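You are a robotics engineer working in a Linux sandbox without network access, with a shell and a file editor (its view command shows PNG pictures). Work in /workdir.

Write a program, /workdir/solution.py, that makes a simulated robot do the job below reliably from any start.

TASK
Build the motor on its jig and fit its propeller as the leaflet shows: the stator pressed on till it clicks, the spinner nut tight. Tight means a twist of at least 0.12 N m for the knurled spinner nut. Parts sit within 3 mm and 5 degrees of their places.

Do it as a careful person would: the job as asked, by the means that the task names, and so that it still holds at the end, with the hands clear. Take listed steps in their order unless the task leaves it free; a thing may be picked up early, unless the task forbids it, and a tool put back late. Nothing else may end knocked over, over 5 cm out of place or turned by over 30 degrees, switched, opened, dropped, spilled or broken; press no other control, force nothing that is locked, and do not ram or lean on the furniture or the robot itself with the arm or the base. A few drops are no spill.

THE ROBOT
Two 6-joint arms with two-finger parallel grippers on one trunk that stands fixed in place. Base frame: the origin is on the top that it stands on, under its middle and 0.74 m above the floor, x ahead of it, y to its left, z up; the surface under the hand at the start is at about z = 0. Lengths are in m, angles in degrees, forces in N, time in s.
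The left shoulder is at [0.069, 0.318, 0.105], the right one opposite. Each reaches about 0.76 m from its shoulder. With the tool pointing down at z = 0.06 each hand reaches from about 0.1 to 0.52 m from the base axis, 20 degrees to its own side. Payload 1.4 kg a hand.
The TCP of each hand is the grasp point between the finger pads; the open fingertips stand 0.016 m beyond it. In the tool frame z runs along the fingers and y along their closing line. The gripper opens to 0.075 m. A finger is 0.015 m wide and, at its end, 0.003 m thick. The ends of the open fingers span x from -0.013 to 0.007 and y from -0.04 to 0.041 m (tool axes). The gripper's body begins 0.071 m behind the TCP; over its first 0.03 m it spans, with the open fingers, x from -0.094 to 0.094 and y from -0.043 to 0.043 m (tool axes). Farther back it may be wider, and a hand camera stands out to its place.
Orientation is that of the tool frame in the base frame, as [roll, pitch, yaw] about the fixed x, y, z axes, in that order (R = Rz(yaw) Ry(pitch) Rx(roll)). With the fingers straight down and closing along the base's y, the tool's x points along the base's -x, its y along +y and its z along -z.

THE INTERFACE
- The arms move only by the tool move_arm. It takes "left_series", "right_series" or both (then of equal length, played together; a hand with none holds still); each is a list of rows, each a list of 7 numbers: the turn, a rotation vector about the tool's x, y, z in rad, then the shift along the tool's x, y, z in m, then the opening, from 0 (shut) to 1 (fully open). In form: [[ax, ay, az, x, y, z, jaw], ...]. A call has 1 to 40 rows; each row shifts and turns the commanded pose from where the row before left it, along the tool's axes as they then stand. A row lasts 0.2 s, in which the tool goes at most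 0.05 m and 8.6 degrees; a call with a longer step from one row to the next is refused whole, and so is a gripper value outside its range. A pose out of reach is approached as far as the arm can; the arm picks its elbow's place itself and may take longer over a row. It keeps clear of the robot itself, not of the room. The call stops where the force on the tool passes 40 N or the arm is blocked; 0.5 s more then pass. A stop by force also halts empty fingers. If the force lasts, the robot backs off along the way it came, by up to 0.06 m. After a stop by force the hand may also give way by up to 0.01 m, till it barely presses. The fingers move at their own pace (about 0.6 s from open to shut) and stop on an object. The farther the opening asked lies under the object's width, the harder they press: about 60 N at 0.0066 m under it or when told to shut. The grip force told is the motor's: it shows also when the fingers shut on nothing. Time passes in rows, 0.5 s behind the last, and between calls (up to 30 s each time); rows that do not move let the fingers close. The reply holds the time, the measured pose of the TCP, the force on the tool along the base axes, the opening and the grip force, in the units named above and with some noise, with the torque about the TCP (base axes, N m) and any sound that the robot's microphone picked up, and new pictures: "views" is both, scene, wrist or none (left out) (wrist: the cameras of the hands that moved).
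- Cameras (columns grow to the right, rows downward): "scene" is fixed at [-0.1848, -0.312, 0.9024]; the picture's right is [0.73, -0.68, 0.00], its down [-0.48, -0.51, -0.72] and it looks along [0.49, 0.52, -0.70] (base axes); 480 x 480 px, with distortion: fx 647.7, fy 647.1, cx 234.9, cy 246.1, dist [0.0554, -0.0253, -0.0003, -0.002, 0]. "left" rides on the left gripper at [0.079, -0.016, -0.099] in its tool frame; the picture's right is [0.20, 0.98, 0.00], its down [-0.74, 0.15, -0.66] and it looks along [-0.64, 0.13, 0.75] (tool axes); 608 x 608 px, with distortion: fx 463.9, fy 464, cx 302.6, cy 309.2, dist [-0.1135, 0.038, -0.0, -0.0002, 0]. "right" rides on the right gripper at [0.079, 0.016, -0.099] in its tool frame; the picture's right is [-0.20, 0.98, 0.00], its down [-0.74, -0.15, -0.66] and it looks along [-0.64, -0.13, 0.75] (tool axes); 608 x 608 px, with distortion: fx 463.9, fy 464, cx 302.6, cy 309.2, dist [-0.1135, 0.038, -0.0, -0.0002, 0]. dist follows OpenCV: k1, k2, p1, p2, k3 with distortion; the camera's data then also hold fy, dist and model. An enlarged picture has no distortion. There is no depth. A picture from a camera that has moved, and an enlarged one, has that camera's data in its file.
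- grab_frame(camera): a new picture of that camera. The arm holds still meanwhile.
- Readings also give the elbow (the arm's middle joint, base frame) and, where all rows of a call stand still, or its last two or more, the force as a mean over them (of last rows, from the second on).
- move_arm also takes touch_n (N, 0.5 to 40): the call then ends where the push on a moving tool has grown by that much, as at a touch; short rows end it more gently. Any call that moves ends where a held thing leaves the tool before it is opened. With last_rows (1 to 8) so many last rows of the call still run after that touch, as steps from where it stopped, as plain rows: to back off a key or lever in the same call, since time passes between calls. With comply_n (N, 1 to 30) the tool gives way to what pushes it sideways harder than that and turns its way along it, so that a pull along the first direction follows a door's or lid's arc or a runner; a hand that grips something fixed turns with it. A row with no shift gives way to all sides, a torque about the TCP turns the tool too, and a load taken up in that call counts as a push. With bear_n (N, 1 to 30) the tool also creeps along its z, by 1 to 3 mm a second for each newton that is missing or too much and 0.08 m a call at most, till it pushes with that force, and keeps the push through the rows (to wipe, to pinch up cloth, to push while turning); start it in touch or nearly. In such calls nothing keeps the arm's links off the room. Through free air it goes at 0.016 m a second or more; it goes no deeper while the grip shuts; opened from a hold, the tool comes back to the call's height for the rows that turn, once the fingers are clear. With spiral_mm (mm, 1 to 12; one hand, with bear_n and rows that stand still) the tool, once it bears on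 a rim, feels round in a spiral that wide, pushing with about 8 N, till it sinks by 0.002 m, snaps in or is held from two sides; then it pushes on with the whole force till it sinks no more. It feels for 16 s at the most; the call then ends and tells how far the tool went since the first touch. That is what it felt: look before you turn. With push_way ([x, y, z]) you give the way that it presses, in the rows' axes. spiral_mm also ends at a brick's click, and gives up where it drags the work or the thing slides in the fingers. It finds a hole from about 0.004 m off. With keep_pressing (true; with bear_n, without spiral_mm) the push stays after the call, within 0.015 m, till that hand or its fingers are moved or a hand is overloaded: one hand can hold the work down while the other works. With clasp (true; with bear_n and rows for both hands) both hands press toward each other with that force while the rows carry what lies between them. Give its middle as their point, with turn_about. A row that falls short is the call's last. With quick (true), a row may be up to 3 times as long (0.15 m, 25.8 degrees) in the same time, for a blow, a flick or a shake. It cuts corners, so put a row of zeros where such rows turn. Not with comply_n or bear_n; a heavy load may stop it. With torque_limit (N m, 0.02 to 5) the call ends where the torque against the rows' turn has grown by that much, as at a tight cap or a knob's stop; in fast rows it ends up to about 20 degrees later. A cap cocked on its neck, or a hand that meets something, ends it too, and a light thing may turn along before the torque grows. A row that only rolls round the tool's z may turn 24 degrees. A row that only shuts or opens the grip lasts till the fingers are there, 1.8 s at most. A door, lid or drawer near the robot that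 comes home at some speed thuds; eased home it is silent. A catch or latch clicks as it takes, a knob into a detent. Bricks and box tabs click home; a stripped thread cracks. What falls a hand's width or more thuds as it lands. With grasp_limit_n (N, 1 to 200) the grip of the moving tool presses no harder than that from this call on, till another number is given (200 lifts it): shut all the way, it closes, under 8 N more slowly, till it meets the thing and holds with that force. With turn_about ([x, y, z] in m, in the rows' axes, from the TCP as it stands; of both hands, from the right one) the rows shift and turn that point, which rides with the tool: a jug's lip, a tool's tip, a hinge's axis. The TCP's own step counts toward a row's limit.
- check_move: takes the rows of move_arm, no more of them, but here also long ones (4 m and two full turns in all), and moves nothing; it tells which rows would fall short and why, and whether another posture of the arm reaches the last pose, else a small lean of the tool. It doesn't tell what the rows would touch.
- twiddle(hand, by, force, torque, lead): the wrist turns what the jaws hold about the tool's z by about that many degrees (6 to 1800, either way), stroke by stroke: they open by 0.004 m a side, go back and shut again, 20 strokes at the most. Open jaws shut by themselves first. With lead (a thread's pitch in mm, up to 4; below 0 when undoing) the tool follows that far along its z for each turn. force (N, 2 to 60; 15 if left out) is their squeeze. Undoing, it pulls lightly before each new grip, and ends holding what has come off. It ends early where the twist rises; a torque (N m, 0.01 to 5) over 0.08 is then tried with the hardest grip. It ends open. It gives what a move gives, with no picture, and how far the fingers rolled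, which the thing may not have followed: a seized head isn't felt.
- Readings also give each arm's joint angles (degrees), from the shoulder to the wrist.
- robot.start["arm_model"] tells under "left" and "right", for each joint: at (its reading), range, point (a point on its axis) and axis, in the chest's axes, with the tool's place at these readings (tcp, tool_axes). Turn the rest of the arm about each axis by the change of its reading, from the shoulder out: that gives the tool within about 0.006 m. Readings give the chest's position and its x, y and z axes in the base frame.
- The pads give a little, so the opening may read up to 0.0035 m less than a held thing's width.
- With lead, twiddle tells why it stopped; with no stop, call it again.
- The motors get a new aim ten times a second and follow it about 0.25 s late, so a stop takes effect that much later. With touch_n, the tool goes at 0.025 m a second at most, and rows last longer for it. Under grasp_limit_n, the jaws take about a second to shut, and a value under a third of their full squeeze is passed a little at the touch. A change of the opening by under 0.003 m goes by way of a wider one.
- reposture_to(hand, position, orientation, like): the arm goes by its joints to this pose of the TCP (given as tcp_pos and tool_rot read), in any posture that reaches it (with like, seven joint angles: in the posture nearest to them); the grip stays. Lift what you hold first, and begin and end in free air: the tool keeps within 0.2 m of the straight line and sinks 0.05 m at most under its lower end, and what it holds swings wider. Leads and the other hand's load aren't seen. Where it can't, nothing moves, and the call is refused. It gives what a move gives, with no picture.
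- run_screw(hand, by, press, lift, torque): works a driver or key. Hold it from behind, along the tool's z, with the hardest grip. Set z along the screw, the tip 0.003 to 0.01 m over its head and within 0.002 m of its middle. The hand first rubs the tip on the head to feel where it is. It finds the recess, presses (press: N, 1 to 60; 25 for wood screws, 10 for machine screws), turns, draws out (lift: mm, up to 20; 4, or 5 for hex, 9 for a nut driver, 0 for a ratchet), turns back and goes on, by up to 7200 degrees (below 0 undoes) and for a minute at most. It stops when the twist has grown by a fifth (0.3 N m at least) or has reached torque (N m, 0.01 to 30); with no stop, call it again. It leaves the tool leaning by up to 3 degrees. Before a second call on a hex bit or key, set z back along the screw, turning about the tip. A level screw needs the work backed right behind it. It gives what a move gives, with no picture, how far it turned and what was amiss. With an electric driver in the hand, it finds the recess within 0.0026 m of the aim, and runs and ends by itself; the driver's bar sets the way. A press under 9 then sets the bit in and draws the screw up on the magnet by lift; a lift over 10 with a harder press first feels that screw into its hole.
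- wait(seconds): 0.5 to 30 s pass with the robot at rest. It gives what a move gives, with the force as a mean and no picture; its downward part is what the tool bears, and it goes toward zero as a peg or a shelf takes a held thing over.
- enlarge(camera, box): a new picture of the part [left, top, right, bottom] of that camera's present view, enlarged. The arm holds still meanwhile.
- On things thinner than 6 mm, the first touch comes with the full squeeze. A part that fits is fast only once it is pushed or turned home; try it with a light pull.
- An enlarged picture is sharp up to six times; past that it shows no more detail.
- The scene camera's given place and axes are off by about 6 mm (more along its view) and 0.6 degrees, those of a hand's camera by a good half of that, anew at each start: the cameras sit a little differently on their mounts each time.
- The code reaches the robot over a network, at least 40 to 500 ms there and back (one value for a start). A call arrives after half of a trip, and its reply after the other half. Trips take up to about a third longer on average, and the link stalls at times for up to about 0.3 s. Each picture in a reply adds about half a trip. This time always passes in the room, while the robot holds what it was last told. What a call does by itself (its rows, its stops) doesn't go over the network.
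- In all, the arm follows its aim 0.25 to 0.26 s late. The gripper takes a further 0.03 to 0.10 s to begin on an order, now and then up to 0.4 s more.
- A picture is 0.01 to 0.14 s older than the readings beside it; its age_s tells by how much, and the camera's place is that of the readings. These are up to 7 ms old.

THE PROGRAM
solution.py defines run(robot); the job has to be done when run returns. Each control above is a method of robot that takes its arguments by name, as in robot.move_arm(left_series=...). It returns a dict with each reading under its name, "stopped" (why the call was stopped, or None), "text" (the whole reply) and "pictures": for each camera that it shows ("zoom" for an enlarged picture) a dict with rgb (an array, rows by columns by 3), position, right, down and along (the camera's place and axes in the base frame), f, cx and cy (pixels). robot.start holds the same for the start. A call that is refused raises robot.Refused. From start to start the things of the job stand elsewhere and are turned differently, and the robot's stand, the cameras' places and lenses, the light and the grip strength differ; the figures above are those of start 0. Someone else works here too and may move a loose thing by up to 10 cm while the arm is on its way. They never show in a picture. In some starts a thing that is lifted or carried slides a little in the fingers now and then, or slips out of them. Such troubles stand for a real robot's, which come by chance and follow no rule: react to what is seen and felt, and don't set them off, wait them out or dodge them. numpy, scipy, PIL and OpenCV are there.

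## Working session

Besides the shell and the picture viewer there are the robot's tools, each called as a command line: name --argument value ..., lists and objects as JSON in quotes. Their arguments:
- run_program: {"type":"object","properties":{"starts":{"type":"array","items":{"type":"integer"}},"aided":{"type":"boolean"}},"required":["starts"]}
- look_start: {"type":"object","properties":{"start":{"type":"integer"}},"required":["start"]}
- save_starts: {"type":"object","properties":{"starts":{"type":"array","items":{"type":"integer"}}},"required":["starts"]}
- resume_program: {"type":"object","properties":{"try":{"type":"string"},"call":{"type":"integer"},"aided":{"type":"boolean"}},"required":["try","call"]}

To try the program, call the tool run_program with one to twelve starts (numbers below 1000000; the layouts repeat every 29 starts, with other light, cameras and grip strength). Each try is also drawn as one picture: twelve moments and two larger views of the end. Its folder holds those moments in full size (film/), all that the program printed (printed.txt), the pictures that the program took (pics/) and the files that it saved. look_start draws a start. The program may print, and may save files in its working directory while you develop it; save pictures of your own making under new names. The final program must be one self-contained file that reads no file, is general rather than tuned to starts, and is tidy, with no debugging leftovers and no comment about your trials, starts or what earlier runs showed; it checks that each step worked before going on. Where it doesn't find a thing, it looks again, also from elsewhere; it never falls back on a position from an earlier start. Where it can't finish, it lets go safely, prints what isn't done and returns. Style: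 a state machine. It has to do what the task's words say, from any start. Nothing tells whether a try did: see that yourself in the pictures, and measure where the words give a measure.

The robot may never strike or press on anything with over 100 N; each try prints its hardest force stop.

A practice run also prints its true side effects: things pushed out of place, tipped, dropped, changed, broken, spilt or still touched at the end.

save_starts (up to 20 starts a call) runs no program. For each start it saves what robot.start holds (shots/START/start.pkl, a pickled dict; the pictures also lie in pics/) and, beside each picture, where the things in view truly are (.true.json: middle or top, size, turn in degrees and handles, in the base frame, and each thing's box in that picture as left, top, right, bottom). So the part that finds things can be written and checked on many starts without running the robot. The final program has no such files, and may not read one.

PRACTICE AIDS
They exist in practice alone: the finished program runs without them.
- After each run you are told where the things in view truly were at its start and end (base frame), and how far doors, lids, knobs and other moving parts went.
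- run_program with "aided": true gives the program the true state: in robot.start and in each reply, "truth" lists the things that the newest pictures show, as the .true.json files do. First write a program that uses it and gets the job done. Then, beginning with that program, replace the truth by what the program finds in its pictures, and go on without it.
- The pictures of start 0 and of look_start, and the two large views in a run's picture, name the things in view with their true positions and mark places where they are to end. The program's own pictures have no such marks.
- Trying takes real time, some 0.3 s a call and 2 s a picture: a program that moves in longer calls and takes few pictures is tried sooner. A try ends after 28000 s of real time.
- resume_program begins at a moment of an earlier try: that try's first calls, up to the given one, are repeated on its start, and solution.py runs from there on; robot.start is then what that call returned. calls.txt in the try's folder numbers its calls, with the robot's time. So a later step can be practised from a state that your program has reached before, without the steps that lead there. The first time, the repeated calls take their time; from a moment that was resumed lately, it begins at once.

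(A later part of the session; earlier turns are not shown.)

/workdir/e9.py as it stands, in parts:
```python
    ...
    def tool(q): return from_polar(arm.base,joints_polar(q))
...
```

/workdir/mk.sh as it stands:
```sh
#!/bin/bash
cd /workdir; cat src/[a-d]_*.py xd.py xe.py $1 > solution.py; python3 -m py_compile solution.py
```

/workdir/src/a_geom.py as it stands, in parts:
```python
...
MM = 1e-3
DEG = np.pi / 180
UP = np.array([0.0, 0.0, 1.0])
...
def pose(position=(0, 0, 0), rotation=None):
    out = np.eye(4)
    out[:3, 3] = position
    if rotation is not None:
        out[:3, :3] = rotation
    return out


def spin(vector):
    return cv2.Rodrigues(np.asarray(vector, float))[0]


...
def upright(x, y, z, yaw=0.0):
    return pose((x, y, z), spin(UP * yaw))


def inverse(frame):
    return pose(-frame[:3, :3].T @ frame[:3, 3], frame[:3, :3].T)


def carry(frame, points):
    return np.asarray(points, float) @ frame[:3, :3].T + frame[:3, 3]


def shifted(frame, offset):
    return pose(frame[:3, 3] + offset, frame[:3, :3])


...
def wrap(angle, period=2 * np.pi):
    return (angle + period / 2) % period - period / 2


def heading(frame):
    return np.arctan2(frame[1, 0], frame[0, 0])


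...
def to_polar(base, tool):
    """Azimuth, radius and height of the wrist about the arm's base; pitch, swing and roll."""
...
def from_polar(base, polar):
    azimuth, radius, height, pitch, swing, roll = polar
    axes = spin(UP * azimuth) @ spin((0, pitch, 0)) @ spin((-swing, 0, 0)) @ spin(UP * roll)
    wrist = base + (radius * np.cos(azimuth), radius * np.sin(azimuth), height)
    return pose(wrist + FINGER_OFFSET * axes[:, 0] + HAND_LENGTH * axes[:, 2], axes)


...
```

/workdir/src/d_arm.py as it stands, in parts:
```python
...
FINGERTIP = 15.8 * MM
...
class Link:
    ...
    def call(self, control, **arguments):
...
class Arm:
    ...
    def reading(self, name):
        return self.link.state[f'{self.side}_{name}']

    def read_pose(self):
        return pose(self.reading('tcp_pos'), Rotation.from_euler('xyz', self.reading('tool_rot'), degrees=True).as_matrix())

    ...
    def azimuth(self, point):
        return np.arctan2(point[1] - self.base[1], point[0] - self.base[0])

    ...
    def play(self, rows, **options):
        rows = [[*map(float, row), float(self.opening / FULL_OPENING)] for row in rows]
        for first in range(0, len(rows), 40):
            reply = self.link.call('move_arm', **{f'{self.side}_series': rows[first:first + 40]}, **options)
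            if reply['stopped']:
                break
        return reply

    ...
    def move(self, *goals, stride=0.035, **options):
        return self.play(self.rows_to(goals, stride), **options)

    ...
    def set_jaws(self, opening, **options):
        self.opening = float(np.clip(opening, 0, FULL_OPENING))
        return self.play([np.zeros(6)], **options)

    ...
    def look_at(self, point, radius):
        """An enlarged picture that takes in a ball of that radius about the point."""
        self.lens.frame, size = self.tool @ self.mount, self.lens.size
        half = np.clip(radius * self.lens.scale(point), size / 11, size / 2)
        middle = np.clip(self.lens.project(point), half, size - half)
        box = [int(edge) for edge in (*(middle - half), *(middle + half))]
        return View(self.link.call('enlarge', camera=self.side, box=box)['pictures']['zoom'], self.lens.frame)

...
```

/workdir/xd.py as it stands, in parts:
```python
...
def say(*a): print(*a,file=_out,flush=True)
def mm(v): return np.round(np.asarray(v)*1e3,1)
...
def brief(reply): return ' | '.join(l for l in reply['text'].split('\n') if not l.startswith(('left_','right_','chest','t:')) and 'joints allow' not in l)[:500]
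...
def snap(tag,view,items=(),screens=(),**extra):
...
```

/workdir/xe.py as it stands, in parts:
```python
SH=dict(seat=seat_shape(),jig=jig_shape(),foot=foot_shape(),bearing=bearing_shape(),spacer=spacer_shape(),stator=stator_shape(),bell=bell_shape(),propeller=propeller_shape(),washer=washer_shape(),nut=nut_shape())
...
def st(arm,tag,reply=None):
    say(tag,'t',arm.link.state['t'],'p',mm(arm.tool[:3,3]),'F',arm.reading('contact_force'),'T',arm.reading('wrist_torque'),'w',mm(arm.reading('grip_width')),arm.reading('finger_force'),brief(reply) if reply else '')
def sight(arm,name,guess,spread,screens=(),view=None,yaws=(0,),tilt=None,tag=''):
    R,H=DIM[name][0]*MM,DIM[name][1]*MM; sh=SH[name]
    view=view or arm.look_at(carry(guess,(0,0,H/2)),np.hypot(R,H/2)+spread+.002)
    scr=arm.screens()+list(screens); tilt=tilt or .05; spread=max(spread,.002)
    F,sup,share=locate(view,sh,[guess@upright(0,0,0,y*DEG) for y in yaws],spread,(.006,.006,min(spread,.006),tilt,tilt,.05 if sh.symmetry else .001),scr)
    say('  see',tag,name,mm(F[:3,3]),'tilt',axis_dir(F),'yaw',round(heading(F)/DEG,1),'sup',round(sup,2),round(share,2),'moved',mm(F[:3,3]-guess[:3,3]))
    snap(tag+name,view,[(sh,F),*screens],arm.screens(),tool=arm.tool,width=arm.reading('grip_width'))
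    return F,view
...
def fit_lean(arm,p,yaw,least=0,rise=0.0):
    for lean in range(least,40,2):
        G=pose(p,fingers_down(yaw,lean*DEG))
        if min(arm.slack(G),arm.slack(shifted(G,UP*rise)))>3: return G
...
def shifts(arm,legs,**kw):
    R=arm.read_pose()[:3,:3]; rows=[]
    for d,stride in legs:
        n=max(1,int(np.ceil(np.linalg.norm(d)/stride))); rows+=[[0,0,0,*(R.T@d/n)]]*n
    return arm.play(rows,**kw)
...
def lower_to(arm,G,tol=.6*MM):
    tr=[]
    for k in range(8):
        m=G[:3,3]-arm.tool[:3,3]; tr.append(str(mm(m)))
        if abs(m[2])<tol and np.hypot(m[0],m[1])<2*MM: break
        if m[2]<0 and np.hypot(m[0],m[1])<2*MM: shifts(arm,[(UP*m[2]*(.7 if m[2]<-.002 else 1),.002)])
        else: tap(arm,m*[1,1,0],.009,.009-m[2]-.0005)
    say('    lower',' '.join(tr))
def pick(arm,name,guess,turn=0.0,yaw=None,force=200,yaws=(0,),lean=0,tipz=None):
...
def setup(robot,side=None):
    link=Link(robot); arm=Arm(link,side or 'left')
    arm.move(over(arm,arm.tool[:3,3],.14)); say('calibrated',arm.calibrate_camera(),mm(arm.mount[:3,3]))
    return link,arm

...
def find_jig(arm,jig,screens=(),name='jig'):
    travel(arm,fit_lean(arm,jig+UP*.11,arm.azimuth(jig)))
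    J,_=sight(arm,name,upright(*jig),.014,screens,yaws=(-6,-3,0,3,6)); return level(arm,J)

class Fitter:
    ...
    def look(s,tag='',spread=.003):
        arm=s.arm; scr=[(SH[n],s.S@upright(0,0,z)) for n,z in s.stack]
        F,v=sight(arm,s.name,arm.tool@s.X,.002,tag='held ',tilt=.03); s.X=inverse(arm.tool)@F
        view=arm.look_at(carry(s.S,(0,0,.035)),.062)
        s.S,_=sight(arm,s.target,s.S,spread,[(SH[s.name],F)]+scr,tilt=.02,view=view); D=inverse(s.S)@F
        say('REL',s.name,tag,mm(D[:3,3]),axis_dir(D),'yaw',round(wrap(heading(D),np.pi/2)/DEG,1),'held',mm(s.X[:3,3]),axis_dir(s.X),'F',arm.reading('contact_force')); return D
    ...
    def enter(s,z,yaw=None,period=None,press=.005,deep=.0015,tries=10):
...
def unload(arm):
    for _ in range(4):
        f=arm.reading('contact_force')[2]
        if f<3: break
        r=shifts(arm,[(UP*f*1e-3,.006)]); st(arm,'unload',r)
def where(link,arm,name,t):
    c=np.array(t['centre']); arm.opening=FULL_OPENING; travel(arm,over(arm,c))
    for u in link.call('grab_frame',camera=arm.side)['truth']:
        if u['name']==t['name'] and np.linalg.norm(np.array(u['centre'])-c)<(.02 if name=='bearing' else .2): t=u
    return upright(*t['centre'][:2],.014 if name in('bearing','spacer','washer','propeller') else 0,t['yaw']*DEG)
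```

View /workdir/v/a.png

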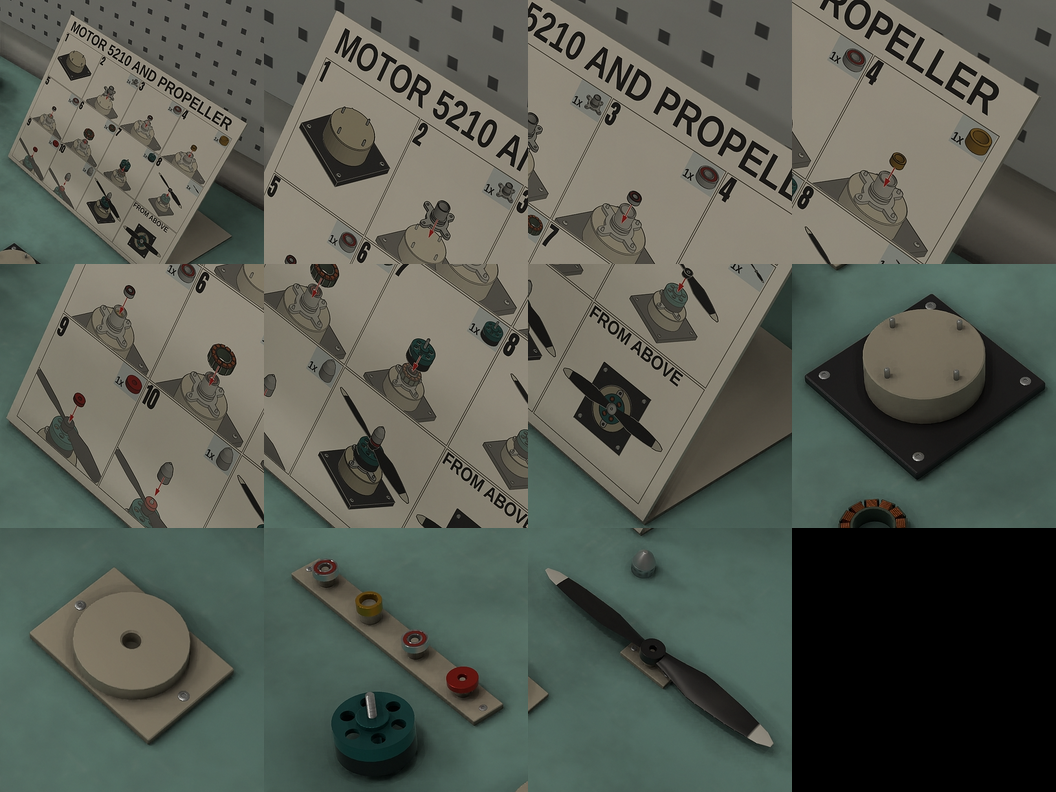

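```bash
cd /workdir && cat >> xe.py <<'EOF'

import os
from scipy.optimize import least_squares
START=int(os.getcwd().split('start')[-1]) if 'start' in os.getcwd() else 0
def survey_jig(arm,S,name='jig'):
    seen=[]; a=arm.azimuth(S[:3,3])
    for t in(-80,80,0):
        G=fit_lean(arm,S[:3,3]+UP*.11,a+t*DEG); arm.move(G); arm.move(G)
        S,_=sight(arm,name,S,.006); seen.append((arm.read_pose(),inverse(arm.tool)@S))
    def frames(p): return [from_polar(arm.base,to_polar(arm.base,r)+np.r_[0,0,0,p[:3]])@pose(rotation=spin((p[3],p[4],0)))@X for r,X in seen]
    def res(p):
        F=np.array(frames(p)); return np.r_[((F[:,:3,3]-F[:,:3,3].mean(0))/(.5*MM)).ravel(),F[:,:2,2].ravel()/(.2*DEG),p[3:]/(.4*DEG)]
    s=least_squares(res,np.r_[arm.offsets[3:],0,0]); arm.offsets[3:]=s.x[:3]; arm.mount=pose(rotation=spin((*s.x[3:],0)))@arm.mount
    say('  survey',s.x/DEG,'res',s.fun); return frames(s.x)[-1]
def swing(arm,centre,angle,**kw):
    T=arm.tool; n=int(abs(angle)/(7*DEG))+1
    return arm.move(*[pose(centre)@upright(0,0,0,angle*(k+1)/n)@pose(-centre)@T for k in range(n)],**kw)
EOF
cat > e13.py <<'EOF'
def run(robot):
    T={t['name'].split()[-1]:t for t in robot.start['truth']}
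    jig=np.array(T['propeller']['centre'])+[-0.06,0.27,-0.019]; V=START//29
    link,arm=setup(robot); S=find_jig(arm,jig); S=survey_jig(arm,S); stack=[]
    def release(w,up,F=None):
        unload(arm); r=arm.set_jaws(w); st(arm,'open',r); arm.move(shifted(arm.tool,UP*up))
    def bear(f,n):
        r=arm.play([np.zeros(6)]*8,bear_n=n); st(arm,f'bear {n}',r); return f.look()
    def tr(tag):
        r=link.call('grab_frame',camera=arm.side); out={t['name'].split()[-1]:t for t in r['truth']}
        out.update({t['name'].split()[-1]:t for t in link.call('grab_frame',camera='scene')['truth']})
        say('TR',tag,'roll',arm.reading('joint angles')[-1],' '.join(f"{n}:z{out[n]['centre'][2]*1e3:.0f},yaw{out[n]['yaw']:.0f},t{out[n]['tilt']}" for n in('stator','bell','propeller','washer','nut') if n in out and np.hypot(*(np.array(out[n]['centre'])-jig)[:2])<.03),'p',mm(arm.tool[:3,3]),'F',arm.reading('contact_force'),'T',arm.reading('wrist_torque'),'w',mm(arm.reading('grip_width')))
    say('===== foot'); g=where(link,arm,'foot',T['foot']); az=arm.azimuth(g[:3,3])
    f=Fitter(arm,'foot',pick(arm,'foot',g,yaw=az+wrap(heading(g)-az,np.pi/4),yaws=(-6,-3,0,3,6)),S,target='jig')
    f.enter(.043,period=(np.pi/2,0),press=.007,deep=.003); bear(f,4); release(.04,.03); S=f.S
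    for name,y in(('bearing',.209),('spacer',.261),('bearing',.313)):
        say('=====',name)
        f=Fitter(arm,name,pick(arm,name,upright(jig[0]+.04,jig[1]+y,.014),tipz=.0042 if name=='bearing' else .0052),S)
        f.enter(.063,deep=.001,tries=5); S=f.S; release(.026,.025)
    say('===== stator'); g=where(link,arm,'stator',T['stator'])
    f=Fitter(arm,'stator',pick(arm,'stator',g,yaws=(-6,-3,0,3,6)),S)
    f.enter(.063,tries=16); bear(f,5); bear(f,10); release(.06,.04); stack=[('stator',.046)]
    say('===== bell'); g=where(link,arm,'bell',T['bell'])
    f=Fitter(arm,'bell',pick(arm,'bell',g,yaws=range(0,60,5)),S,stack)
    f.enter(.065,press=.012,deep=.008); bear(f,3); zb=bear(f,7)[2,3]; tr('bell on')
    if V==1:
        for n in (3,15,28):
            for a in (-25,25):
                r=swing(arm,f.S[:3,3],a*DEG,bear_n=n); say(brief(r)); tr(f'bell turned {a} bear {n}')
        unload(arm); tr('unloaded'); shifts(arm,[(UP*.006,.002)]); tr('pulled'); bear(f,4)
    release(.07,.055); stack+=[('bell',zb)]
    say('===== prop',zb); g=where(link,arm,'propeller',T['propeller']); g=upright(*g[:3,3],0)
    f=Fitter(arm,'propeller',pick(arm,'propeller',g,yaw=-np.pi/2,yaws=(-4,),tipz=.003),S,stack)
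    f.enter(zb+.053,yaw=-np.pi/2+heading(S),press=.007,deep=.004); bear(f,3); zp=bear(f,5)[2,3]; tr('prop on')
    if V==1:
        unload(arm)
        for a in (20,-20):
            r=swing(arm,f.S[:3,3],a*DEG); say(brief(r)); tr(f'prop turned {a}')
        shifts(arm,[(UP*.006,.002)]); tr('pulled'); bear(f,4)
    release(.035,.04); stack+=[('propeller',zp)]
    say('===== washer',zp)
    f=Fitter(arm,'washer',pick(arm,'washer',upright(jig[0]+.04,jig[1]+.157,.014),tipz=.002),S,stack)
    f.enter(zb+.053,press=.007,deep=.004); bear(f,3); zw=bear(f,5)[2,3]; release(.035,.03); stack+=[('washer',zw)]
    say('===== nut',zw); g=where(link,arm,'nut',T['nut'])
    f=Fitter(arm,'nut',pick(arm,'nut',g,tipz=.006),S,stack)
    az=arm.azimuth(jig)
    f.enter(zb+.053,press=.005,deep=-.002,tries=5); tr('nut on')
    plan=[[3,3,8,8,15,15,28,28],[28,28,28,28,28,28,28,28],[0,0,12,12,12,12,12,12]][V]
    angle=80
    for n in plan:
        c=(arm.tool@f.X)[:3,3]
        for _ in range(2):
            r=swing(arm,c,-angle/2*DEG,**(dict(bear_n=n) if n else {})); say(brief(r)); tr(f'stroke bear {n}')
        snap('wide',arm.look())
        unload(arm); arm.set_jaws(.034); tr('open')
        angle=160; swing(arm,c,angle*DEG)
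        f.S,_=sight(arm,'seat',f.S,.004,view=arm.look_at(carry(f.S,(0,0,.035)),.062),screens=[(SH[n],f.S@upright(0,0,z)) for n,z in stack])
        lower_to(arm,pose(carry(f.S,(0,0,.091+.005+FINGERTIP)),arm.tool[:3,:3]),1*MM); arm.set_jaws(0); tr('gripped')
    arm.set_jaws(.04); arm.move(shifted(arm.tool,UP*.03))
EOF
./mk.sh e13.py
```

```text
(no output)
```

run_program --starts '[0,29,58]' --aided true

```text
start 0: the program ran to its end; ended at 550 s after 510 calls; force stops 0; side effects: none; picture: runs/017_start0/film.png
truly, at the start (base frame, m): motor foot middle [0.279, 0.699, 0.014], turned 156.0 degrees; ball bearing middle [0.368, 0.613, 0.017], turned -90.0 degrees; ball bearing middle [0.368, 0.509, 0.017], turned -90.0 degrees; brass spacer middle [0.368, 0.561, 0.018], turned -90.0 degrees; rotor bell middle [0.292, 0.454, 0.027], turned -116.0 degrees; black propeller middle [0.388, 0.03, 0.019], turned -90.0 degrees; red washer middle [0.368, 0.457, 0.017], turned -90.0 degrees; copper wound stator middle [0.218, 0.225, 0.007], turned -7.0 degrees; knurled spinner nut middle [0.467, 0.105, 0.013], turned 108.0 degrees; sticky notes middle [0.658, -0.17, 0.005], turned -78.0 degrees; ear defenders middle [0.618, 0.78, 0.041], turned -70.0 degrees
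truly, at the end (base frame, m): motor foot middle [0.328, 0.3, 0.049], turned 90.0 degrees; ball bearing middle [0.367, 0.614, 0.017], turned -90.0 degrees; rotor bell middle [0.329, 0.299, 0.063], turned 139.0 degrees; black propeller middle [0.329, 0.3, 0.076], turned -159.0 degrees; red washer middle [0.329, 0.3, 0.084], turned -163.0 degrees; copper wound stator middle [0.328, 0.3, 0.053], turned 16.0 degrees; knurled spinner nut middle [0.329, 0.299, 0.1], turned 24.0 degrees; leaflet middle [0.614, 0.332, 0.133], turned -96.0 degrees; sticky notes middle [0.658, -0.17, 0.005], turned -78.0 degrees

start 29: the program crashed; ended at 376 s after 330 calls; force stops 1, the hardest at 40 N; side effects: motor prop is still touched; picture: runs/017_start29/film.png
truly, at the start (base frame, m): motor foot middle [0.279, 0.699, 0.014], turned 156.0 degrees; ball bearing middle [0.368, 0.613, 0.017], turned -90.0 degrees; ball bearing middle [0.368, 0.509, 0.017], turned -90.0 degrees; brass spacer middle [0.368, 0.561, 0.018], turned -90.0 degrees; rotor bell middle [0.292, 0.454, 0.027], turned -116.0 degrees; black propeller middle [0.388, 0.03, 0.019], turned -90.0 degrees; red washer middle [0.368, 0.457, 0.017], turned -90.0 degrees; copper wound stator middle [0.218, 0.225, 0.007], turned -7.0 degrees; knurled spinner nut middle [0.467, 0.105, 0.013], turned 108.0 degrees; sticky notes middle [0.658, -0.17, 0.005], turned -78.0 degrees; ear defenders middle [0.618, 0.78, 0.041], turned -70.0 degrees
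truly, at the end (base frame, m): black propeller middle [0.388, 0.031, 0.032], turned -90.0 degrees; red washer middle [0.368, 0.457, 0.017], turned -90.0 degrees; knurled spinner nut middle [0.467, 0.105, 0.013], turned 108.0 degrees; sticky notes middle [0.658, -0.17, 0.005], turned -78.0 degrees; leaflet middle [0.614, 0.332, 0.133], turned -96.0 degrees
Traceback (most recent call last):
  File "solution.py", line 918, in run
    f.enter(zb+.053,yaw=-np.pi/2+heading(S),press=.007,deep=.004); bear(f,3); zp=bear(f,5)[2,3]; tr('prop on')
    ~~~~~~~^^^^^^^^^^^^^^^^^^^^^^^^^^^^^^^^^^^^^^^^^^^^^^^^^^^^^^
  File "solution.py", line 844, in enter
    travel(arm,s.goal(z+.012,yaw,period),max(.135,z+.045)); s.look('arrive',.006)
    ~~~~~~^^^^^^^^^^^^^^^^^^^^^^^^^^^^^^^^^^^^^^^^^^^^^^^^
  File "solution.py", line 767, in travel
    r=arm.move(up,dn,G)
  File "solution.py", line 670, in move
    return self.play(self.rows_to(goals, stride), **options)
                     ~~~~~~~~~~~~^^^^^^^^^^^^^^^
  File "solution.py", line 657, in rows_to
    end = self.polar(goal)
  File "solution.py", line 631, in polar
    return to_polar(self.base, tool) - self.offsets
           ~~~~~~~~^^^^^^^^^^^^^^^^^
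  File "solution.py", line 77, in to_polar
    x, z = tool[:3, 0], tool[:3, 2]
           ~~~~^^^^^^^
TypeError: 'NoneType' object is not subscriptable

start 58: the program ran to its end; ended at 635 s after 502 calls; force stops 0; side effects: none; picture: runs/017_start58/film.png
truly, at the start (base frame, m): motor foot middle [0.279, 0.699, 0.014], turned 156.0 degrees; ball bearing middle [0.368, 0.613, 0.017], turned -90.0 degrees; ball bearing middle [0.368, 0.509, 0.017], turned -90.0 degrees; brass spacer middle [0.368, 0.561, 0.018], turned -90.0 degrees; rotor bell middle [0.292, 0.454, 0.027], turned -116.0 degrees; black propeller middle [0.388, 0.03, 0.019], turned -90.0 degrees; red washer middle [0.368, 0.457, 0.017], turned -90.0 degrees; copper wound stator middle [0.218, 0.225, 0.007], turned -7.0 degrees; knurled spinner nut middle [0.467, 0.105, 0.013], turned 108.0 degrees; sticky notes middle [0.658, -0.17, 0.005], turned -78.0 degrees; ear defenders middle [0.618, 0.78, 0.041], turned -70.0 degrees
truly, at the end (base frame, m): motor foot middle [0.328, 0.3, 0.049], turned 90.0 degrees; rotor bell middle [0.328, 0.3, 0.064], turned -3.0 degrees; black propeller middle [0.328, 0.299, 0.077], turned 60.0 degrees; red washer middle [0.328, 0.3, 0.084], turned 83.0 degrees; copper wound stator middle [0.328, 0.3, 0.053], turned 16.0 degrees; knurled spinner nut middle [0.328, 0.3, 0.101], turned 31.0 degrees; leaflet middle [0.614, 0.332, 0.133], turned -96.0 degrees; sticky notes middle [0.658, -0.17, 0.005], turned -78.0 degrees
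```

```bash
cd /workdir && for s in 0 29 58; do echo "#### $s"; grep -E "^TR|survey|=====|stop|heard|^[a-z_ ]+:" runs/017_start$s/out.txt | cut -c1-260; done
```

```text
#### 0
  survey [-1.65 -1.97 -3.87 -0.    0.36] res [ 0.66 -1.19  0.79 -0.52  2.64 -0.14 -0.14 -1.45 -0.64 -0.59 -1.21  0.87  0.47  0.67  1.52 -0.01  0.89]
===== foot
===== bearing
===== spacer
===== bearing
===== stator
bear 5 t 228.2 p [334.4 292.8  63.2] F [1.3, 0.2, 5.4] T [-0.16, -0.03, 0.06] w 43.3 60.2 heard: snap
===== bell
TR bell on roll -4.6 stator:z53,yaw16,t0 bell:z63,yaw-151,t1 p [333.7 293.2  67.5] F [2.2, 0.3, 7.3] T [0.0, 0.06, -0.01] w 53.1
===== prop 0.03917331035112352
TR prop on roll -82.1 stator:z53,yaw16,t0 bell:z63,yaw-151,t0 propeller:z76,yaw-91,t1 p [332.9 291.9  86. ] F [1.2, -2.3, 7.5] T [-0.09, 0.13, 0.04] w 20.7
===== washer 0.06921487852396518
===== nut 0.08134951251725032
TR nut on roll -4.2 stator:z53,yaw16,t0 bell:z63,yaw-151,t1 propeller:z76,yaw-90,t1 washer:z84,yaw-116,t1 nut:z103,yaw132,t1 p [333.  293.2 112.1] F [3.5, -0.7, 6.6] T [0.02, -0.07, -0.04] w 20.8
TR stroke bear 3 roll -38.3 stator:z53,yaw16,t0 bell:z63,yaw-155,t1 propeller:z76,yaw-94,t1 washer:z84,yaw-120,t1 nut:z103,yaw93,t1 p [333.2 293.  112.3] F [1.0, 1.2, 5.1] T [-0.07, -0.06, 0.03] w 20.8
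TR stroke bear 3 roll -74.9 stator:z53,yaw16,t0 bell:z63,yaw-156,t1 propeller:z76,yaw-95,t1 washer:z84,yaw-121,t1 nut:z103,yaw53,t1 p [333.7 292.9 112.5] F [4.5, -0.6, 4.1] T [-0.02, -0.01, 0.06] w 20.8
TR open roll -75.3 stator:z53,yaw16,t0 bell:z63,yaw-156,t0 propeller:z76,yaw-95,t0 washer:z84,yaw-121,t0 nut:z103,yaw53,t0 p [332.8 293.3 112.8] F [-0.6, 1.4, 0.4] T [0.03, -0.03, 0.04] w 33.7
TR gripped roll 66.9 stator:z53,yaw16,t0 bell:z63,yaw-156,t1 propeller:z76,yaw-95,t1 washer:z84,yaw-121,t1 nut:z103,yaw53,t1 p [334.4 294.  112.4] F [1.0, 0.5, 0.9] T [0.0, 0.02, 0.03] w 20.3
TR stroke bear 3 roll -3.7 stator:z53,yaw16,t0 bell:z63,yaw-170,t1 propeller:z76,yaw-109,t1 washer:z84,yaw-135,t1 nut:z103,yaw-26,t1 p [333.2 293.4 111.4] F [-1.2, -0.7, 6.1] T [-0.03, 0.02, 0.08] w 20.3
TR stroke bear 3 roll -76.0 stator:z53,yaw16,t0 bell:z64,yaw-177,t2 propeller:z76,yaw-116,t2 washer:z84,yaw-142,t2 nut:z103,yaw-106,t2 p [334.4 294.6 111.9] F [2.0, -0.3, 5.2] T [-0.08, -0.05, 0.1] w 20.3
TR open roll -76.3 stator:z53,yaw16,t0 bell:z63,yaw-177,t0 propeller:z76,yaw-116,t0 washer:z84,yaw-142,t0 nut:z103,yaw-106,t0 p [334.1 295.6 112.5] F [1.1, -0.5, -0.3] T [-0.09, 0.02, 0.01] w 34.1
TR gripped roll 67.0 stator:z53,yaw16,t0 bell:z64,yaw-177,t2 propeller:z76,yaw-116,t2 washer:z84,yaw-142,t2 nut:z103,yaw-107,t2 p [335.1 293.9 111.2] F [2.4, -0.1, 2.3] T [0.03, 0.01, -0.03] w 20.7
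TR stroke bear 8 roll -4.6 stator:z53,yaw16,t0 bell:z63,yaw173,t1 propeller:z76,yaw-126,t1 washer:z84,yaw-152,t1 nut:z103,yaw175,t1 p [332.1 294.5 109.8] F [-2.2, 0.3, 9.6] T [-0.09, 0.04, 0.01] w 20.7
TR stroke bear 8 roll -77.9 stator:z53,yaw16,t0 bell:z63,yaw171,t1 propeller:z76,yaw-128,t1 washer:z84,yaw-154,t1 nut:z102,yaw95,t1 p [334.6 297.2 110.2] F [0.1, -2.1, 10.1] T [-0.11, -0.03, 0.04] w 20.7
TR open roll -78.0 stator:z53,yaw16,t0 bell:z63,yaw171,t0 propeller:z76,yaw-127,t0 washer:z84,yaw-153,t0 nut:z102,yaw95,t0 p [334.5 299.5 108.1] F [-0.3, -0.2, 0.0] T [-0.01, 0.01, 0.03] w 33.6
TR gripped roll 67.4 stator:z53,yaw16,t0 bell:z63,yaw172,t0 propeller:z76,yaw-127,t0 washer:z84,yaw-153,t0 nut:z102,yaw96,t0 p [334.2 295.5 111.6] F [1.0, 1.0, 0.6] T [-0.04, 0.01, -0.03] w 20.1
TR stroke bear 8 roll -5.5 stator:z53,yaw16,t0 bell:z64,yaw161,t2 propeller:z76,yaw-138,t2 washer:z84,yaw-163,t2 nut:z102,yaw17,t2 p [334.  294.3 110.6] F [-2.3, 0.4, 10.5] T [-0.12, 0.04, 0.05] w 20.1
TR stroke bear 8 roll -79.2 stator:z53,yaw16,t0 bell:z64,yaw158,t3 propeller:z77,yaw-141,t3 washer:z84,yaw-167,t3 nut:z102,yaw-63,t3 p [334.9 295.8 111. ] F [1.8, -2.5, 11.3] T [-0.1, -0.04, 0.09] w 20.1
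TR open roll -80.1 stator:z53,yaw16,t0 bell:z63,yaw157,t0 propeller:z76,yaw-141,t0 washer:z84,yaw-168,t0 nut:z102,yaw-64,t0 p [334.6 301.  111.6] F [-3.1, -0.1, -1.0] T [-0.05, 0.0, 0.04] w 34.0
TR gripped roll 68.2 stator:z53,yaw16,t0 bell:z63,yaw157,t1 propeller:z76,yaw-141,t1 washer:z84,yaw-167,t1 nut:z102,yaw-64,t1 p [334.6 295.  110.8] F [0.7, 0.5, 1.8] T [-0.03, 0.06, -0.03] w 20.7
TR stroke bear 15 roll -6.5 stator:z53,yaw16,t0 bell:z63,yaw150,t1 propeller:z76,yaw-149,t1 washer:z84,yaw-175,t1 nut:z102,yaw-143,t1 p [334.9 295.3 109.1] F [-1.4, -0.2, 17.7] T [-0.04, 0.19, 0.08] w 20.7
TR stroke bear 15 roll -80.0 stator:z53,yaw16,t0 bell:z63,yaw149,t1 propeller:z76,yaw-149,t1 washer:z84,yaw-176,t1 nut:z102,yaw136,t1 p [335.6 294.5 109.2] F [-1.3, -3.1, 17.6] T [-0.06, -0.05, 0.07] w 20.6
TR open roll -81.0 stator:z53,yaw16,t0 bell:z63,yaw148,t0 propeller:z76,yaw-150,t0 washer:z84,yaw-176,t0 nut:z102,yaw135,t0 p [336.  299.7 109.8] F [-1.4, -1.8, -0.7] T [-0.05, 0.02, 0.05] w 33.7
TR gripped roll 68.5 stator:z53,yaw16,t0 bell:z63,yaw150,t1 propeller:z76,yaw-149,t1 washer:z84,yaw-175,t1 nut:z102,yaw137,t1 p [333.6 293.7 112.4] F [0.9, -0.3, 0.2] T [0.0, 0.0, -0.01] w 20.4
TR stroke bear 15 roll -7.4 stator:z53,yaw16,t0 bell:z63,yaw144,t1 propeller:z76,yaw-154,t1 washer:z84,yaw180,t1 nut:z101,yaw58,t2 p [333.1 295.5 110.5] F [-2.2, 0.8, 17.0] T [0.0, 0.2, 0.05] w 20.4
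TR stroke bear 15 roll -81.1 stator:z53,yaw16,t0 bell:z64,yaw143,t2 propeller:z76,yaw-155,t2 washer:z84,yaw179,t2 nut:z101,yaw-22,t2 p [335.9 296.5 110.7] F [-1.0, -2.6, 18.4] T [-0.05, -0.08, 0.08] w 20.4
TR open roll -81.6 stator:z53,yaw16,t0 bell:z63,yaw143,t0 propeller:z76,yaw-156,t0 washer:z84,yaw178,t0 nut:z101,yaw-23,t0 p [337.7 300.5 108.2] F [-1.2, -0.8, 0.3] T [-0.04, 0.04, 0.0] w 33.5
TR gripped roll 68.9 stator:z53,yaw16,t0 bell:z63,yaw144,t1 propeller:z76,yaw-155,t1 washer:z84,yaw180,t1 nut:z101,yaw-22,t1 p [332.8 292.9 111.2] F [-0.8, -0.3, 0.3] T [0.03, 0.0, -0.03] w 21.0
TR stroke bear 28 roll -8.4 stator:z53,yaw16,t0 bell:z63,yaw139,t0 propeller:z76,yaw-160,t0 washer:z83,yaw174,t0 nut:z101,yaw-101,t0 p [333.8 295.9 106.2] F [-4.1, 1.5, 25.1] T [0.05, -0.07, 0.04] w 20.9
TR stroke bear 28 roll -80.7 stator:z53,yaw16,t0 bell:z63,yaw138,t0 propeller:z76,yaw-160,t0 washer:z83,yaw174,t0 nut:z101,yaw180,t0 p [335.5 295.4 104.7] F [0.6, -1.6, 29.7] T [-0.36, 0.07, 0.08] w 20.9
TR open roll -81.8 stator:z53,yaw16,t0 bell:z63,yaw137,t0 propeller:z76,yaw-161,t0 washer:z84,yaw173,t0 nut:z101,yaw178,t0 p [341.5 298.3 108.3] F [-2.1, 0.7, 1.6] T [0.0, 0.05, 0.0] w 34.2
TR gripped roll 68.8 stator:z53,yaw16,t0 bell:z64,yaw140,t4 propeller:z77,yaw-158,t4 washer:z84,yaw177,t4 nut:z101,yaw-179,t4 p [334.4 291.9 112.1] F [-1.7, 1.0, 0.4] T [-0.02, 0.0, 0.02] w 21.1
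TR stroke bear 28 roll -9.6 stator:z53,yaw16,t0 bell:z63,yaw138,t1 propeller:z76,yaw-161,t1 washer:z84,yaw174,t1 nut:z100,yaw104,t1 p [334.9 295.7 106.3] F [-4.4, 4.2, 24.3] T [-0.2, 0.03, 0.07] w 21.1
TR stroke bear 28 roll -80.4 stator:z53,yaw16,t0 bell:z63,yaw138,t1 propeller:z76,yaw-160,t1 washer:z84,yaw174,t1 nut:z100,yaw24,t1 p [336.4 294.7 105.7] F [2.6, -1.9, 30.4] T [-0.43, 0.18, 0.11] w 21.1
TR open roll -81.7 stator:z53,yaw16,t0 bell:z64,yaw137,t3 propeller:z77,yaw-161,t3 washer:z84,yaw173,t3 nut:z101,yaw22,t3 p [344.2 297.9 107. ] F [-1.8, 0.0, 0.1] T [-0.01, 0.09, 0.04] w 34.2
TR gripped roll 68.3 stator:z53,yaw16,t0 bell:z64,yaw139,t3 propeller:z76,yaw-159,t3 washer:z84,yaw-164,t3 nut:z101,yaw23,t3 p [333.  291.8 111.3] F [0.4, 0.2, 2.0] T [0.05, -0.06, 0.0] w 21.1
#### 29
  survey [-1.68 -1.96 -3.75 -0.01  0.18] res [ 0.52 -0.82  0.4  -0.51  2.13 -0.09 -0.01 -1.31 -0.31 -0.54 -1.03  0.63  0.37  0.6   1.22 -0.03  0.45]
===== foot
===== bearing
===== spacer
===== bearing
===== stator
===== bell
TR bell on roll -4.9 stator:z65,yaw32,t26 bell:z90,yaw-151,t2 p [333.5 293.   92.7] F [0.0, 0.1, 6.6] T [-0.06, -0.02, -0.03] w 52.8
TR bell turned -25 bear 3 roll -25.0 stator:z65,yaw29,t25 bell:z88,yaw-174,t2 p [333.8 292.8  91.4] F [-0.5, 0.4, 6.2] T [-0.04, -0.1, 0.18] w 52.8
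TR bell turned 25 bear 3 roll -5.3 stator:z66,yaw35,t22 bell:z88,yaw-152,t2 p [333.4 293.7  91.6] F [1.2, 0.2, 4.9] T [-0.11, 0.02, -0.06] w 52.8
TR bell turned -25 bear 15 roll -25.0 stator:z65,yaw26,t19 bell:z87,yaw-174,t3 p [333.4 292.9  90.1] F [1.2, -1.1, 11.7] T [-0.17, -0.16, 0.2] w 52.8
TR bell turned 25 bear 15 roll -5.9 stator:z64,yaw31,t18 bell:z86,yaw-152,t3 p [332.4 293.7  88.8] F [2.2, 0.8, 14.4] T [-0.31, -0.05, -0.04] w 52.8
TR bell turned -25 bear 28 roll -24.9 stator:z63,yaw28,t18 bell:z83,yaw-173,t5 p [332.9 293.1  85.7] F [-0.4, 0.2, 21.0] T [-0.45, -0.13, 0.27] w 52.8
stops so far: 1, the hardest at 40 N | stopped in row 4 (left hand): the force on the tool passed its limit at 40 N (the readings are from after the stop); the commanded pose is now the measured one
TR bell turned 25 bear 28 roll -10.4 stator:z54,yaw29,t0 bell:z65,yaw-158,t3 p [332.2 293.7  68. ] F [-0.1, -0.4, -0.1] T [-0.03, 0.02, 0.04] w 52.8
TR unloaded roll -10.4 stator:z54,yaw29,t0 bell:z65,yaw-158,t3 p [332.2 293.7  68. ] F [-0.1, -0.4, -0.1] T [-0.03, 0.02, 0.04] w 52.8
TR pulled roll -10.4 stator:z54,yaw29,t0 bell:z66,yaw-158,t3 p [331.7 293.5  69.3] F [-2.0, -0.3, -2.3] T [0.01, -0.02, -0.02] w 52.8
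bear 4 t 356.3 p [332.6 293.5  67.3] F [1.0, 0.0, 5.0] T [-0.04, -0.02, 0.01] w 52.8 60.3 stops so far: 1, the hardest at 40 N
unload t 357.8 p [332.4 293.4  67.6] F [1.5, -0.4, 2.4] T [0.02, 0.02, 0.0] w 52.8 59.7 stops so far: 1, the hardest at 40 N
open t 358.9 p [333.5 293.4  67.2] F [0.1, -0.4, -0.5] T [-0.04, -0.01, 0.01] w 70.0 0.1 stops so far: 1, the hardest at 40 N
===== prop 0.06526860144436
shut t 374.1 p [390.6  16.5  31. ] F [1.3, -0.8, 0.1] T [0.0, 0.04, 0.0] w 20.7 60.1 stops so far: 1, the hardest at 40 N
lifted t 375.5 p [389.4  17.5  43.5] F [-3.9, 4.0, -1.9] T [-0.06, -0.02, -0.02] w 20.7 60.0 stops so far: 1, the hardest at 40 N
#### 58
  survey [-1.75 -2.07 -4.15 -0.15  0.2 ] res [ 0.17 -1.37  0.49 -0.26  2.35  0.17  0.09 -0.98 -0.65 -0.2  -1.35  0.68  0.82  0.38  0.86 -0.37  0.5 ]
===== foot
===== bearing
===== spacer
===== bearing
===== stator
bear 5 t 233.4 p [335.6 291.3  62.9] F [1.0, 0.2, 5.3] T [-0.14, 0.0, 0.03] w 43.0 60.0 heard: snap
===== bell
TR bell on roll -4.7 stator:z53,yaw16,t0 bell:z64,yaw-151,t1 p [334.6 292.6  68.9] F [3.0, -0.2, 8.4] T [-0.07, 0.05, 0.01] w 52.8
===== prop 0.03986918108692582
TR prop on roll -81.7 stator:z53,yaw16,t0 bell:z64,yaw-151,t0 propeller:z77,yaw-90,t1 p [333.2 290.3  86.7] F [1.0, -1.5, 6.8] T [-0.06, 0.06, 0.02] w 20.4
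===== washer 0.07027578471166651
===== nut 0.08216223802247846
TR nut on roll -4.8 stator:z53,yaw16,t0 bell:z64,yaw-152,t1 propeller:z77,yaw-90,t1 washer:z84,yaw-114,t1 nut:z104,yaw132,t1 p [333.3 292.9 113.1] F [0.1, 0.6, 4.4] T [-0.02, -0.03, -0.02] w 20.9
TR stroke bear 0 roll -39.1 stator:z53,yaw16,t0 bell:z64,yaw-167,t1 propeller:z77,yaw-106,t1 washer:z84,yaw-130,t1 nut:z104,yaw92,t1 p [334.3 293.  113.1] F [0.8, 0.9, 2.9] T [-0.06, -0.02, 0.05] w 20.9
TR stroke bear 0 roll -75.5 stator:z53,yaw16,t0 bell:z64,yaw-169,t2 propeller:z77,yaw-107,t2 washer:z84,yaw-131,t2 nut:z104,yaw52,t2 p [334.7 293.3 113.5] F [-0.4, -1.4, 3.9] T [-0.07, -0.06, 0.07] w 20.9
TR open roll -75.6 stator:z53,yaw16,t0 bell:z64,yaw-169,t0 propeller:z77,yaw-107,t0 washer:z84,yaw-131,t0 nut:z104,yaw52,t0 p [334.8 292.8 113.2] F [1.3, 0.0, 1.2] T [0.0, 0.03, 0.02] w 33.7
TR gripped roll 66.6 stator:z53,yaw16,t0 bell:z64,yaw-169,t2 propeller:z77,yaw-107,t2 washer:z84,yaw-131,t2 nut:z104,yaw52,t2 p [335.3 294.7 112.3] F [1.2, 0.1, -0.2] T [0.01, 0.03, -0.01] w 20.0
TR stroke bear 0 roll -4.6 stator:z53,yaw16,t0 bell:z64,yaw112,t1 propeller:z77,yaw173,t1 washer:z84,yaw149,t1 nut:z104,yaw-27,t1 p [334.2 292.6 112.1] F [-1.2, -0.1, 1.4] T [-0.04, -0.03, 0.02] w 20.0
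TR stroke bear 0 roll -76.4 stator:z53,yaw16,t0 bell:z64,yaw32,t1 propeller:z77,yaw93,t1 washer:z84,yaw69,t1 nut:z104,yaw-107,t1 p [333.4 292.8 112.6] F [2.5, -1.8, 3.8] T [-0.09, -0.04, 0.01] w 20.0
TR open roll -76.7 stator:z53,yaw16,t0 bell:z64,yaw32,t0 propeller:z77,yaw93,t0 washer:z84,yaw69,t0 nut:z104,yaw-107,t0 p [332.8 296.4 113.6] F [-0.2, 0.7, -1.4] T [-0.07, 0.0, 0.05] w 34.0
TR gripped roll 66.2 stator:z53,yaw16,t0 bell:z64,yaw32,t0 propeller:z77,yaw93,t0 washer:z84,yaw69,t0 nut:z104,yaw-107,t0 p [333.8 295.4 111.9] F [0.1, -0.8, 0.4] T [-0.02, -0.02, 0.01] w 20.6
TR stroke bear 12 roll -5.6 stator:z53,yaw16,t0 bell:z64,yaw25,t3 propeller:z77,yaw86,t3 washer:z84,yaw62,t3 nut:z104,yaw174,t3 p [332.7 294.3 110.6] F [-1.1, 0.5, 15.3] T [-0.02, -0.01, 0.04] w 20.6
TR stroke bear 12 roll -78.0 stator:z53,yaw16,t0 bell:z64,yaw24,t3 propeller:z77,yaw85,t3 washer:z84,yaw61,t3 nut:z104,yaw94,t3 p [334.8 295.6 111. ] F [1.3, -1.2, 13.3] T [-0.1, -0.02, 0.09] w 20.6
TR open roll -78.6 stator:z53,yaw16,t0 bell:z64,yaw24,t0 propeller:z77,yaw85,t0 washer:z84,yaw61,t0 nut:z103,yaw93,t0 p [334.7 296.4 111.5] F [-1.2, -0.8, 0.8] T [-0.04, -0.01, 0.0] w 33.9
TR gripped roll 67.2 stator:z53,yaw16,t0 bell:z64,yaw24,t1 propeller:z77,yaw85,t1 washer:z84,yaw61,t1 nut:z103,yaw93,t1 p [333.3 295.1 111.3] F [1.9, 0.5, 1.8] T [-0.01, -0.02, 0.0] w 20.3
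TR stroke bear 12 roll -5.6 stator:z53,yaw16,t0 bell:z64,yaw14,t3 propeller:z77,yaw75,t3 washer:z84,yaw51,t3 nut:z103,yaw15,t3 p [332.5 295.4 110. ] F [-1.9, -0.4, 13.9] T [-0.05, -0.01, 0.1] w 20.3
TR stroke bear 12 roll -79.8 stator:z53,yaw16,t0 bell:z64,yaw14,t4 propeller:z77,yaw75,t4 washer:z84,yaw51,t4 nut:z103,yaw-66,t4 p [334.7 296.3 110. ] F [-0.4, -3.6, 14.2] T [-0.13, -0.05, 0.05] w 20.3
TR open roll -80.3 stator:z53,yaw16,t0 bell:z64,yaw14,t0 propeller:z77,yaw75,t0 washer:z84,yaw51,t0 nut:z103,yaw-66,t0 p [333.7 299.3 109.1] F [-3.5, -0.3, -1.6] T [-0.04, -0.02, 0.02] w 34.2
TR gripped roll 68.4 stator:z53,yaw16,t0 bell:z64,yaw14,t2 propeller:z77,yaw75,t2 washer:z84,yaw51,t2 nut:z103,yaw-66,t2 p [334.1 292.8 112. ] F [-0.7, 0.2, 0.0] T [-0.02, -0.02, -0.02] w 20.8
TR stroke bear 12 roll -6.5 stator:z53,yaw16,t0 bell:z64,yaw6,t1 propeller:z77,yaw68,t1 washer:z84,yaw44,t1 nut:z103,yaw-145,t1 p [332.9 293.7 110.5] F [-1.8, 0.2, 13.9] T [-0.11, 0.1, 0.06] w 20.8
TR stroke bear 12 roll -80.7 stator:z53,yaw16,t0 bell:z64,yaw5,t1 propeller:z77,yaw67,t1 washer:z84,yaw43,t1 nut:z103,yaw134,t1 p [334.9 296.  110.3] F [-0.5, -1.7, 14.4] T [-0.17, 0.01, 0.05] w 20.8
TR open roll -81.0 stator:z53,yaw16,t0 bell:z64,yaw5,t0 propeller:z77,yaw66,t0 washer:z84,yaw42,t0 nut:z103,yaw134,t0 p [336.3 299.1 108.9] F [-2.1, -1.1, 0.4] T [0.0, 0.06, 0.04] w 33.8
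TR gripped roll 68.5 stator:z53,yaw16,t0 bell:z64,yaw6,t4 propeller:z77,yaw68,t4 washer:z84,yaw44,t4 nut:z103,yaw135,t4 p [336.  293.9 111.8] F [-1.3, 1.2, 3.1] T [-0.02, 0.0, 0.02] w 21.3
TR stroke bear 12 roll -7.8 stator:z53,yaw16,t0 bell:z64,yaw2,t1 propeller:z77,yaw63,t1 washer:z84,yaw39,t1 nut:z102,yaw57,t1 p [335.1 294.  110. ] F [-2.6, 1.2, 14.9] T [-0.15, 0.03, 0.09] w 21.3
TR stroke bear 12 roll -81.1 stator:z53,yaw16,t0 bell:z64,yaw1,t1 propeller:z77,yaw62,t1 washer:z84,yaw39,t1 nut:z102,yaw-23,t1 p [335.2 294.8 109.9] F [0.4, -3.2, 15.0] T [-0.21, 0.09, 0.08] w 20.9
TR open roll -81.7 stator:z53,yaw16,t0 bell:z64,yaw1,t0 propeller:z77,yaw62,t0 washer:z84,yaw38,t0 nut:z102,yaw-24,t0 p [337.6 301.2 110.9] F [-2.9, -0.2, 0.7] T [-0.03, 0.03, 0.03] w 33.9
TR gripped roll 68.2 stator:z53,yaw16,t0 bell:z64,yaw2,t4 propeller:z77,yaw64,t4 washer:z84,yaw43,t4 nut:z102,yaw-22,t4 p [335.  292.8 111.7] F [-0.6, 0.7, 0.2] T [0.05, 0.02, 0.01] w 21.1
TR stroke bear 12 roll -8.4 stator:z53,yaw16,t0 bell:z64,yaw-6,t2 propeller:z77,yaw55,t2 washer:z84,yaw34,t2 nut:z102,yaw-101,t2 p [333.8 294.  109.7] F [-2.1, 0.3, 12.6] T [-0.05, 0.1, 0.06] w 21.1
TR stroke bear 12 roll -81.0 stator:z53,yaw16,t0 bell:z64,yaw-7,t2 propeller:z77,yaw55,t2 washer:z84,yaw34,t2 nut:z102,yaw179,t2 p [335.2 295.8 109.5] F [-0.5, -1.6, 14.8] T [-0.18, 0.06, 0.09] w 21.1
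TR open roll -81.6 stator:z53,yaw16,t0 bell:z64,yaw-7,t2 propeller:z77,yaw55,t2 washer:z84,yaw34,t2 nut:z102,yaw179,t2 p [340.6 299.7 105.1] F [-0.6, -1.3, 0.9] T [-0.03, 0.04, 0.02] w 34.2
TR gripped roll 68.1 stator:z53,yaw16,t0 bell:z64,yaw-3,t5 propeller:z77,yaw59,t5 washer:z85,yaw38,t5 nut:z102,yaw-177,t5 p [335.6 293.4 111.9] F [1.4, -0.5, 1.4] T [-0.04, 0.02, 0.01] w 21.2
TR stroke bear 12 roll -9.4 stator:z53,yaw16,t0 bell:z64,yaw-10,t2 propeller:z77,yaw52,t2 washer:z84,yaw31,t2 nut:z102,yaw105,t2 p [334.2 294.6 109.6] F [-3.1, 0.9, 12.4] T [-0.12, 0.1, 0.04] w 21.1
TR stroke bear 12 roll -81.9 stator:z53,yaw16,t0 bell:z64,yaw-10,t2 propeller:z77,yaw52,t2 washer:z84,yaw30,t2 nut:z101,yaw24,t2 p [335.8 295.8 109.7] F [-1.0, -2.2, 13.8] T [-0.2, 0.05, 0.1] w 21.1
TR open roll -82.2 stator:z53,yaw16,t0 bell:z64,yaw-10,t3 propeller:z77,yaw52,t3 washer:z84,yaw30,t3 nut:z101,yaw24,t3 p [340.4 302.3 106.8] F [-0.6, -2.1, 0.8] T [-0.01, 0.02, 0.03] w 34.1
TR gripped roll 68.1 stator:z53,yaw16,t0 bell:z64,yaw-3,t5 propeller:z77,yaw60,t5 washer:z85,yaw83,t5 nut:z102,yaw31,t5 p [334.7 291.6 112. ] F [-0.8, 0.3, 1.2] T [-0.03, 0.01, -0.01] w 21.3
```

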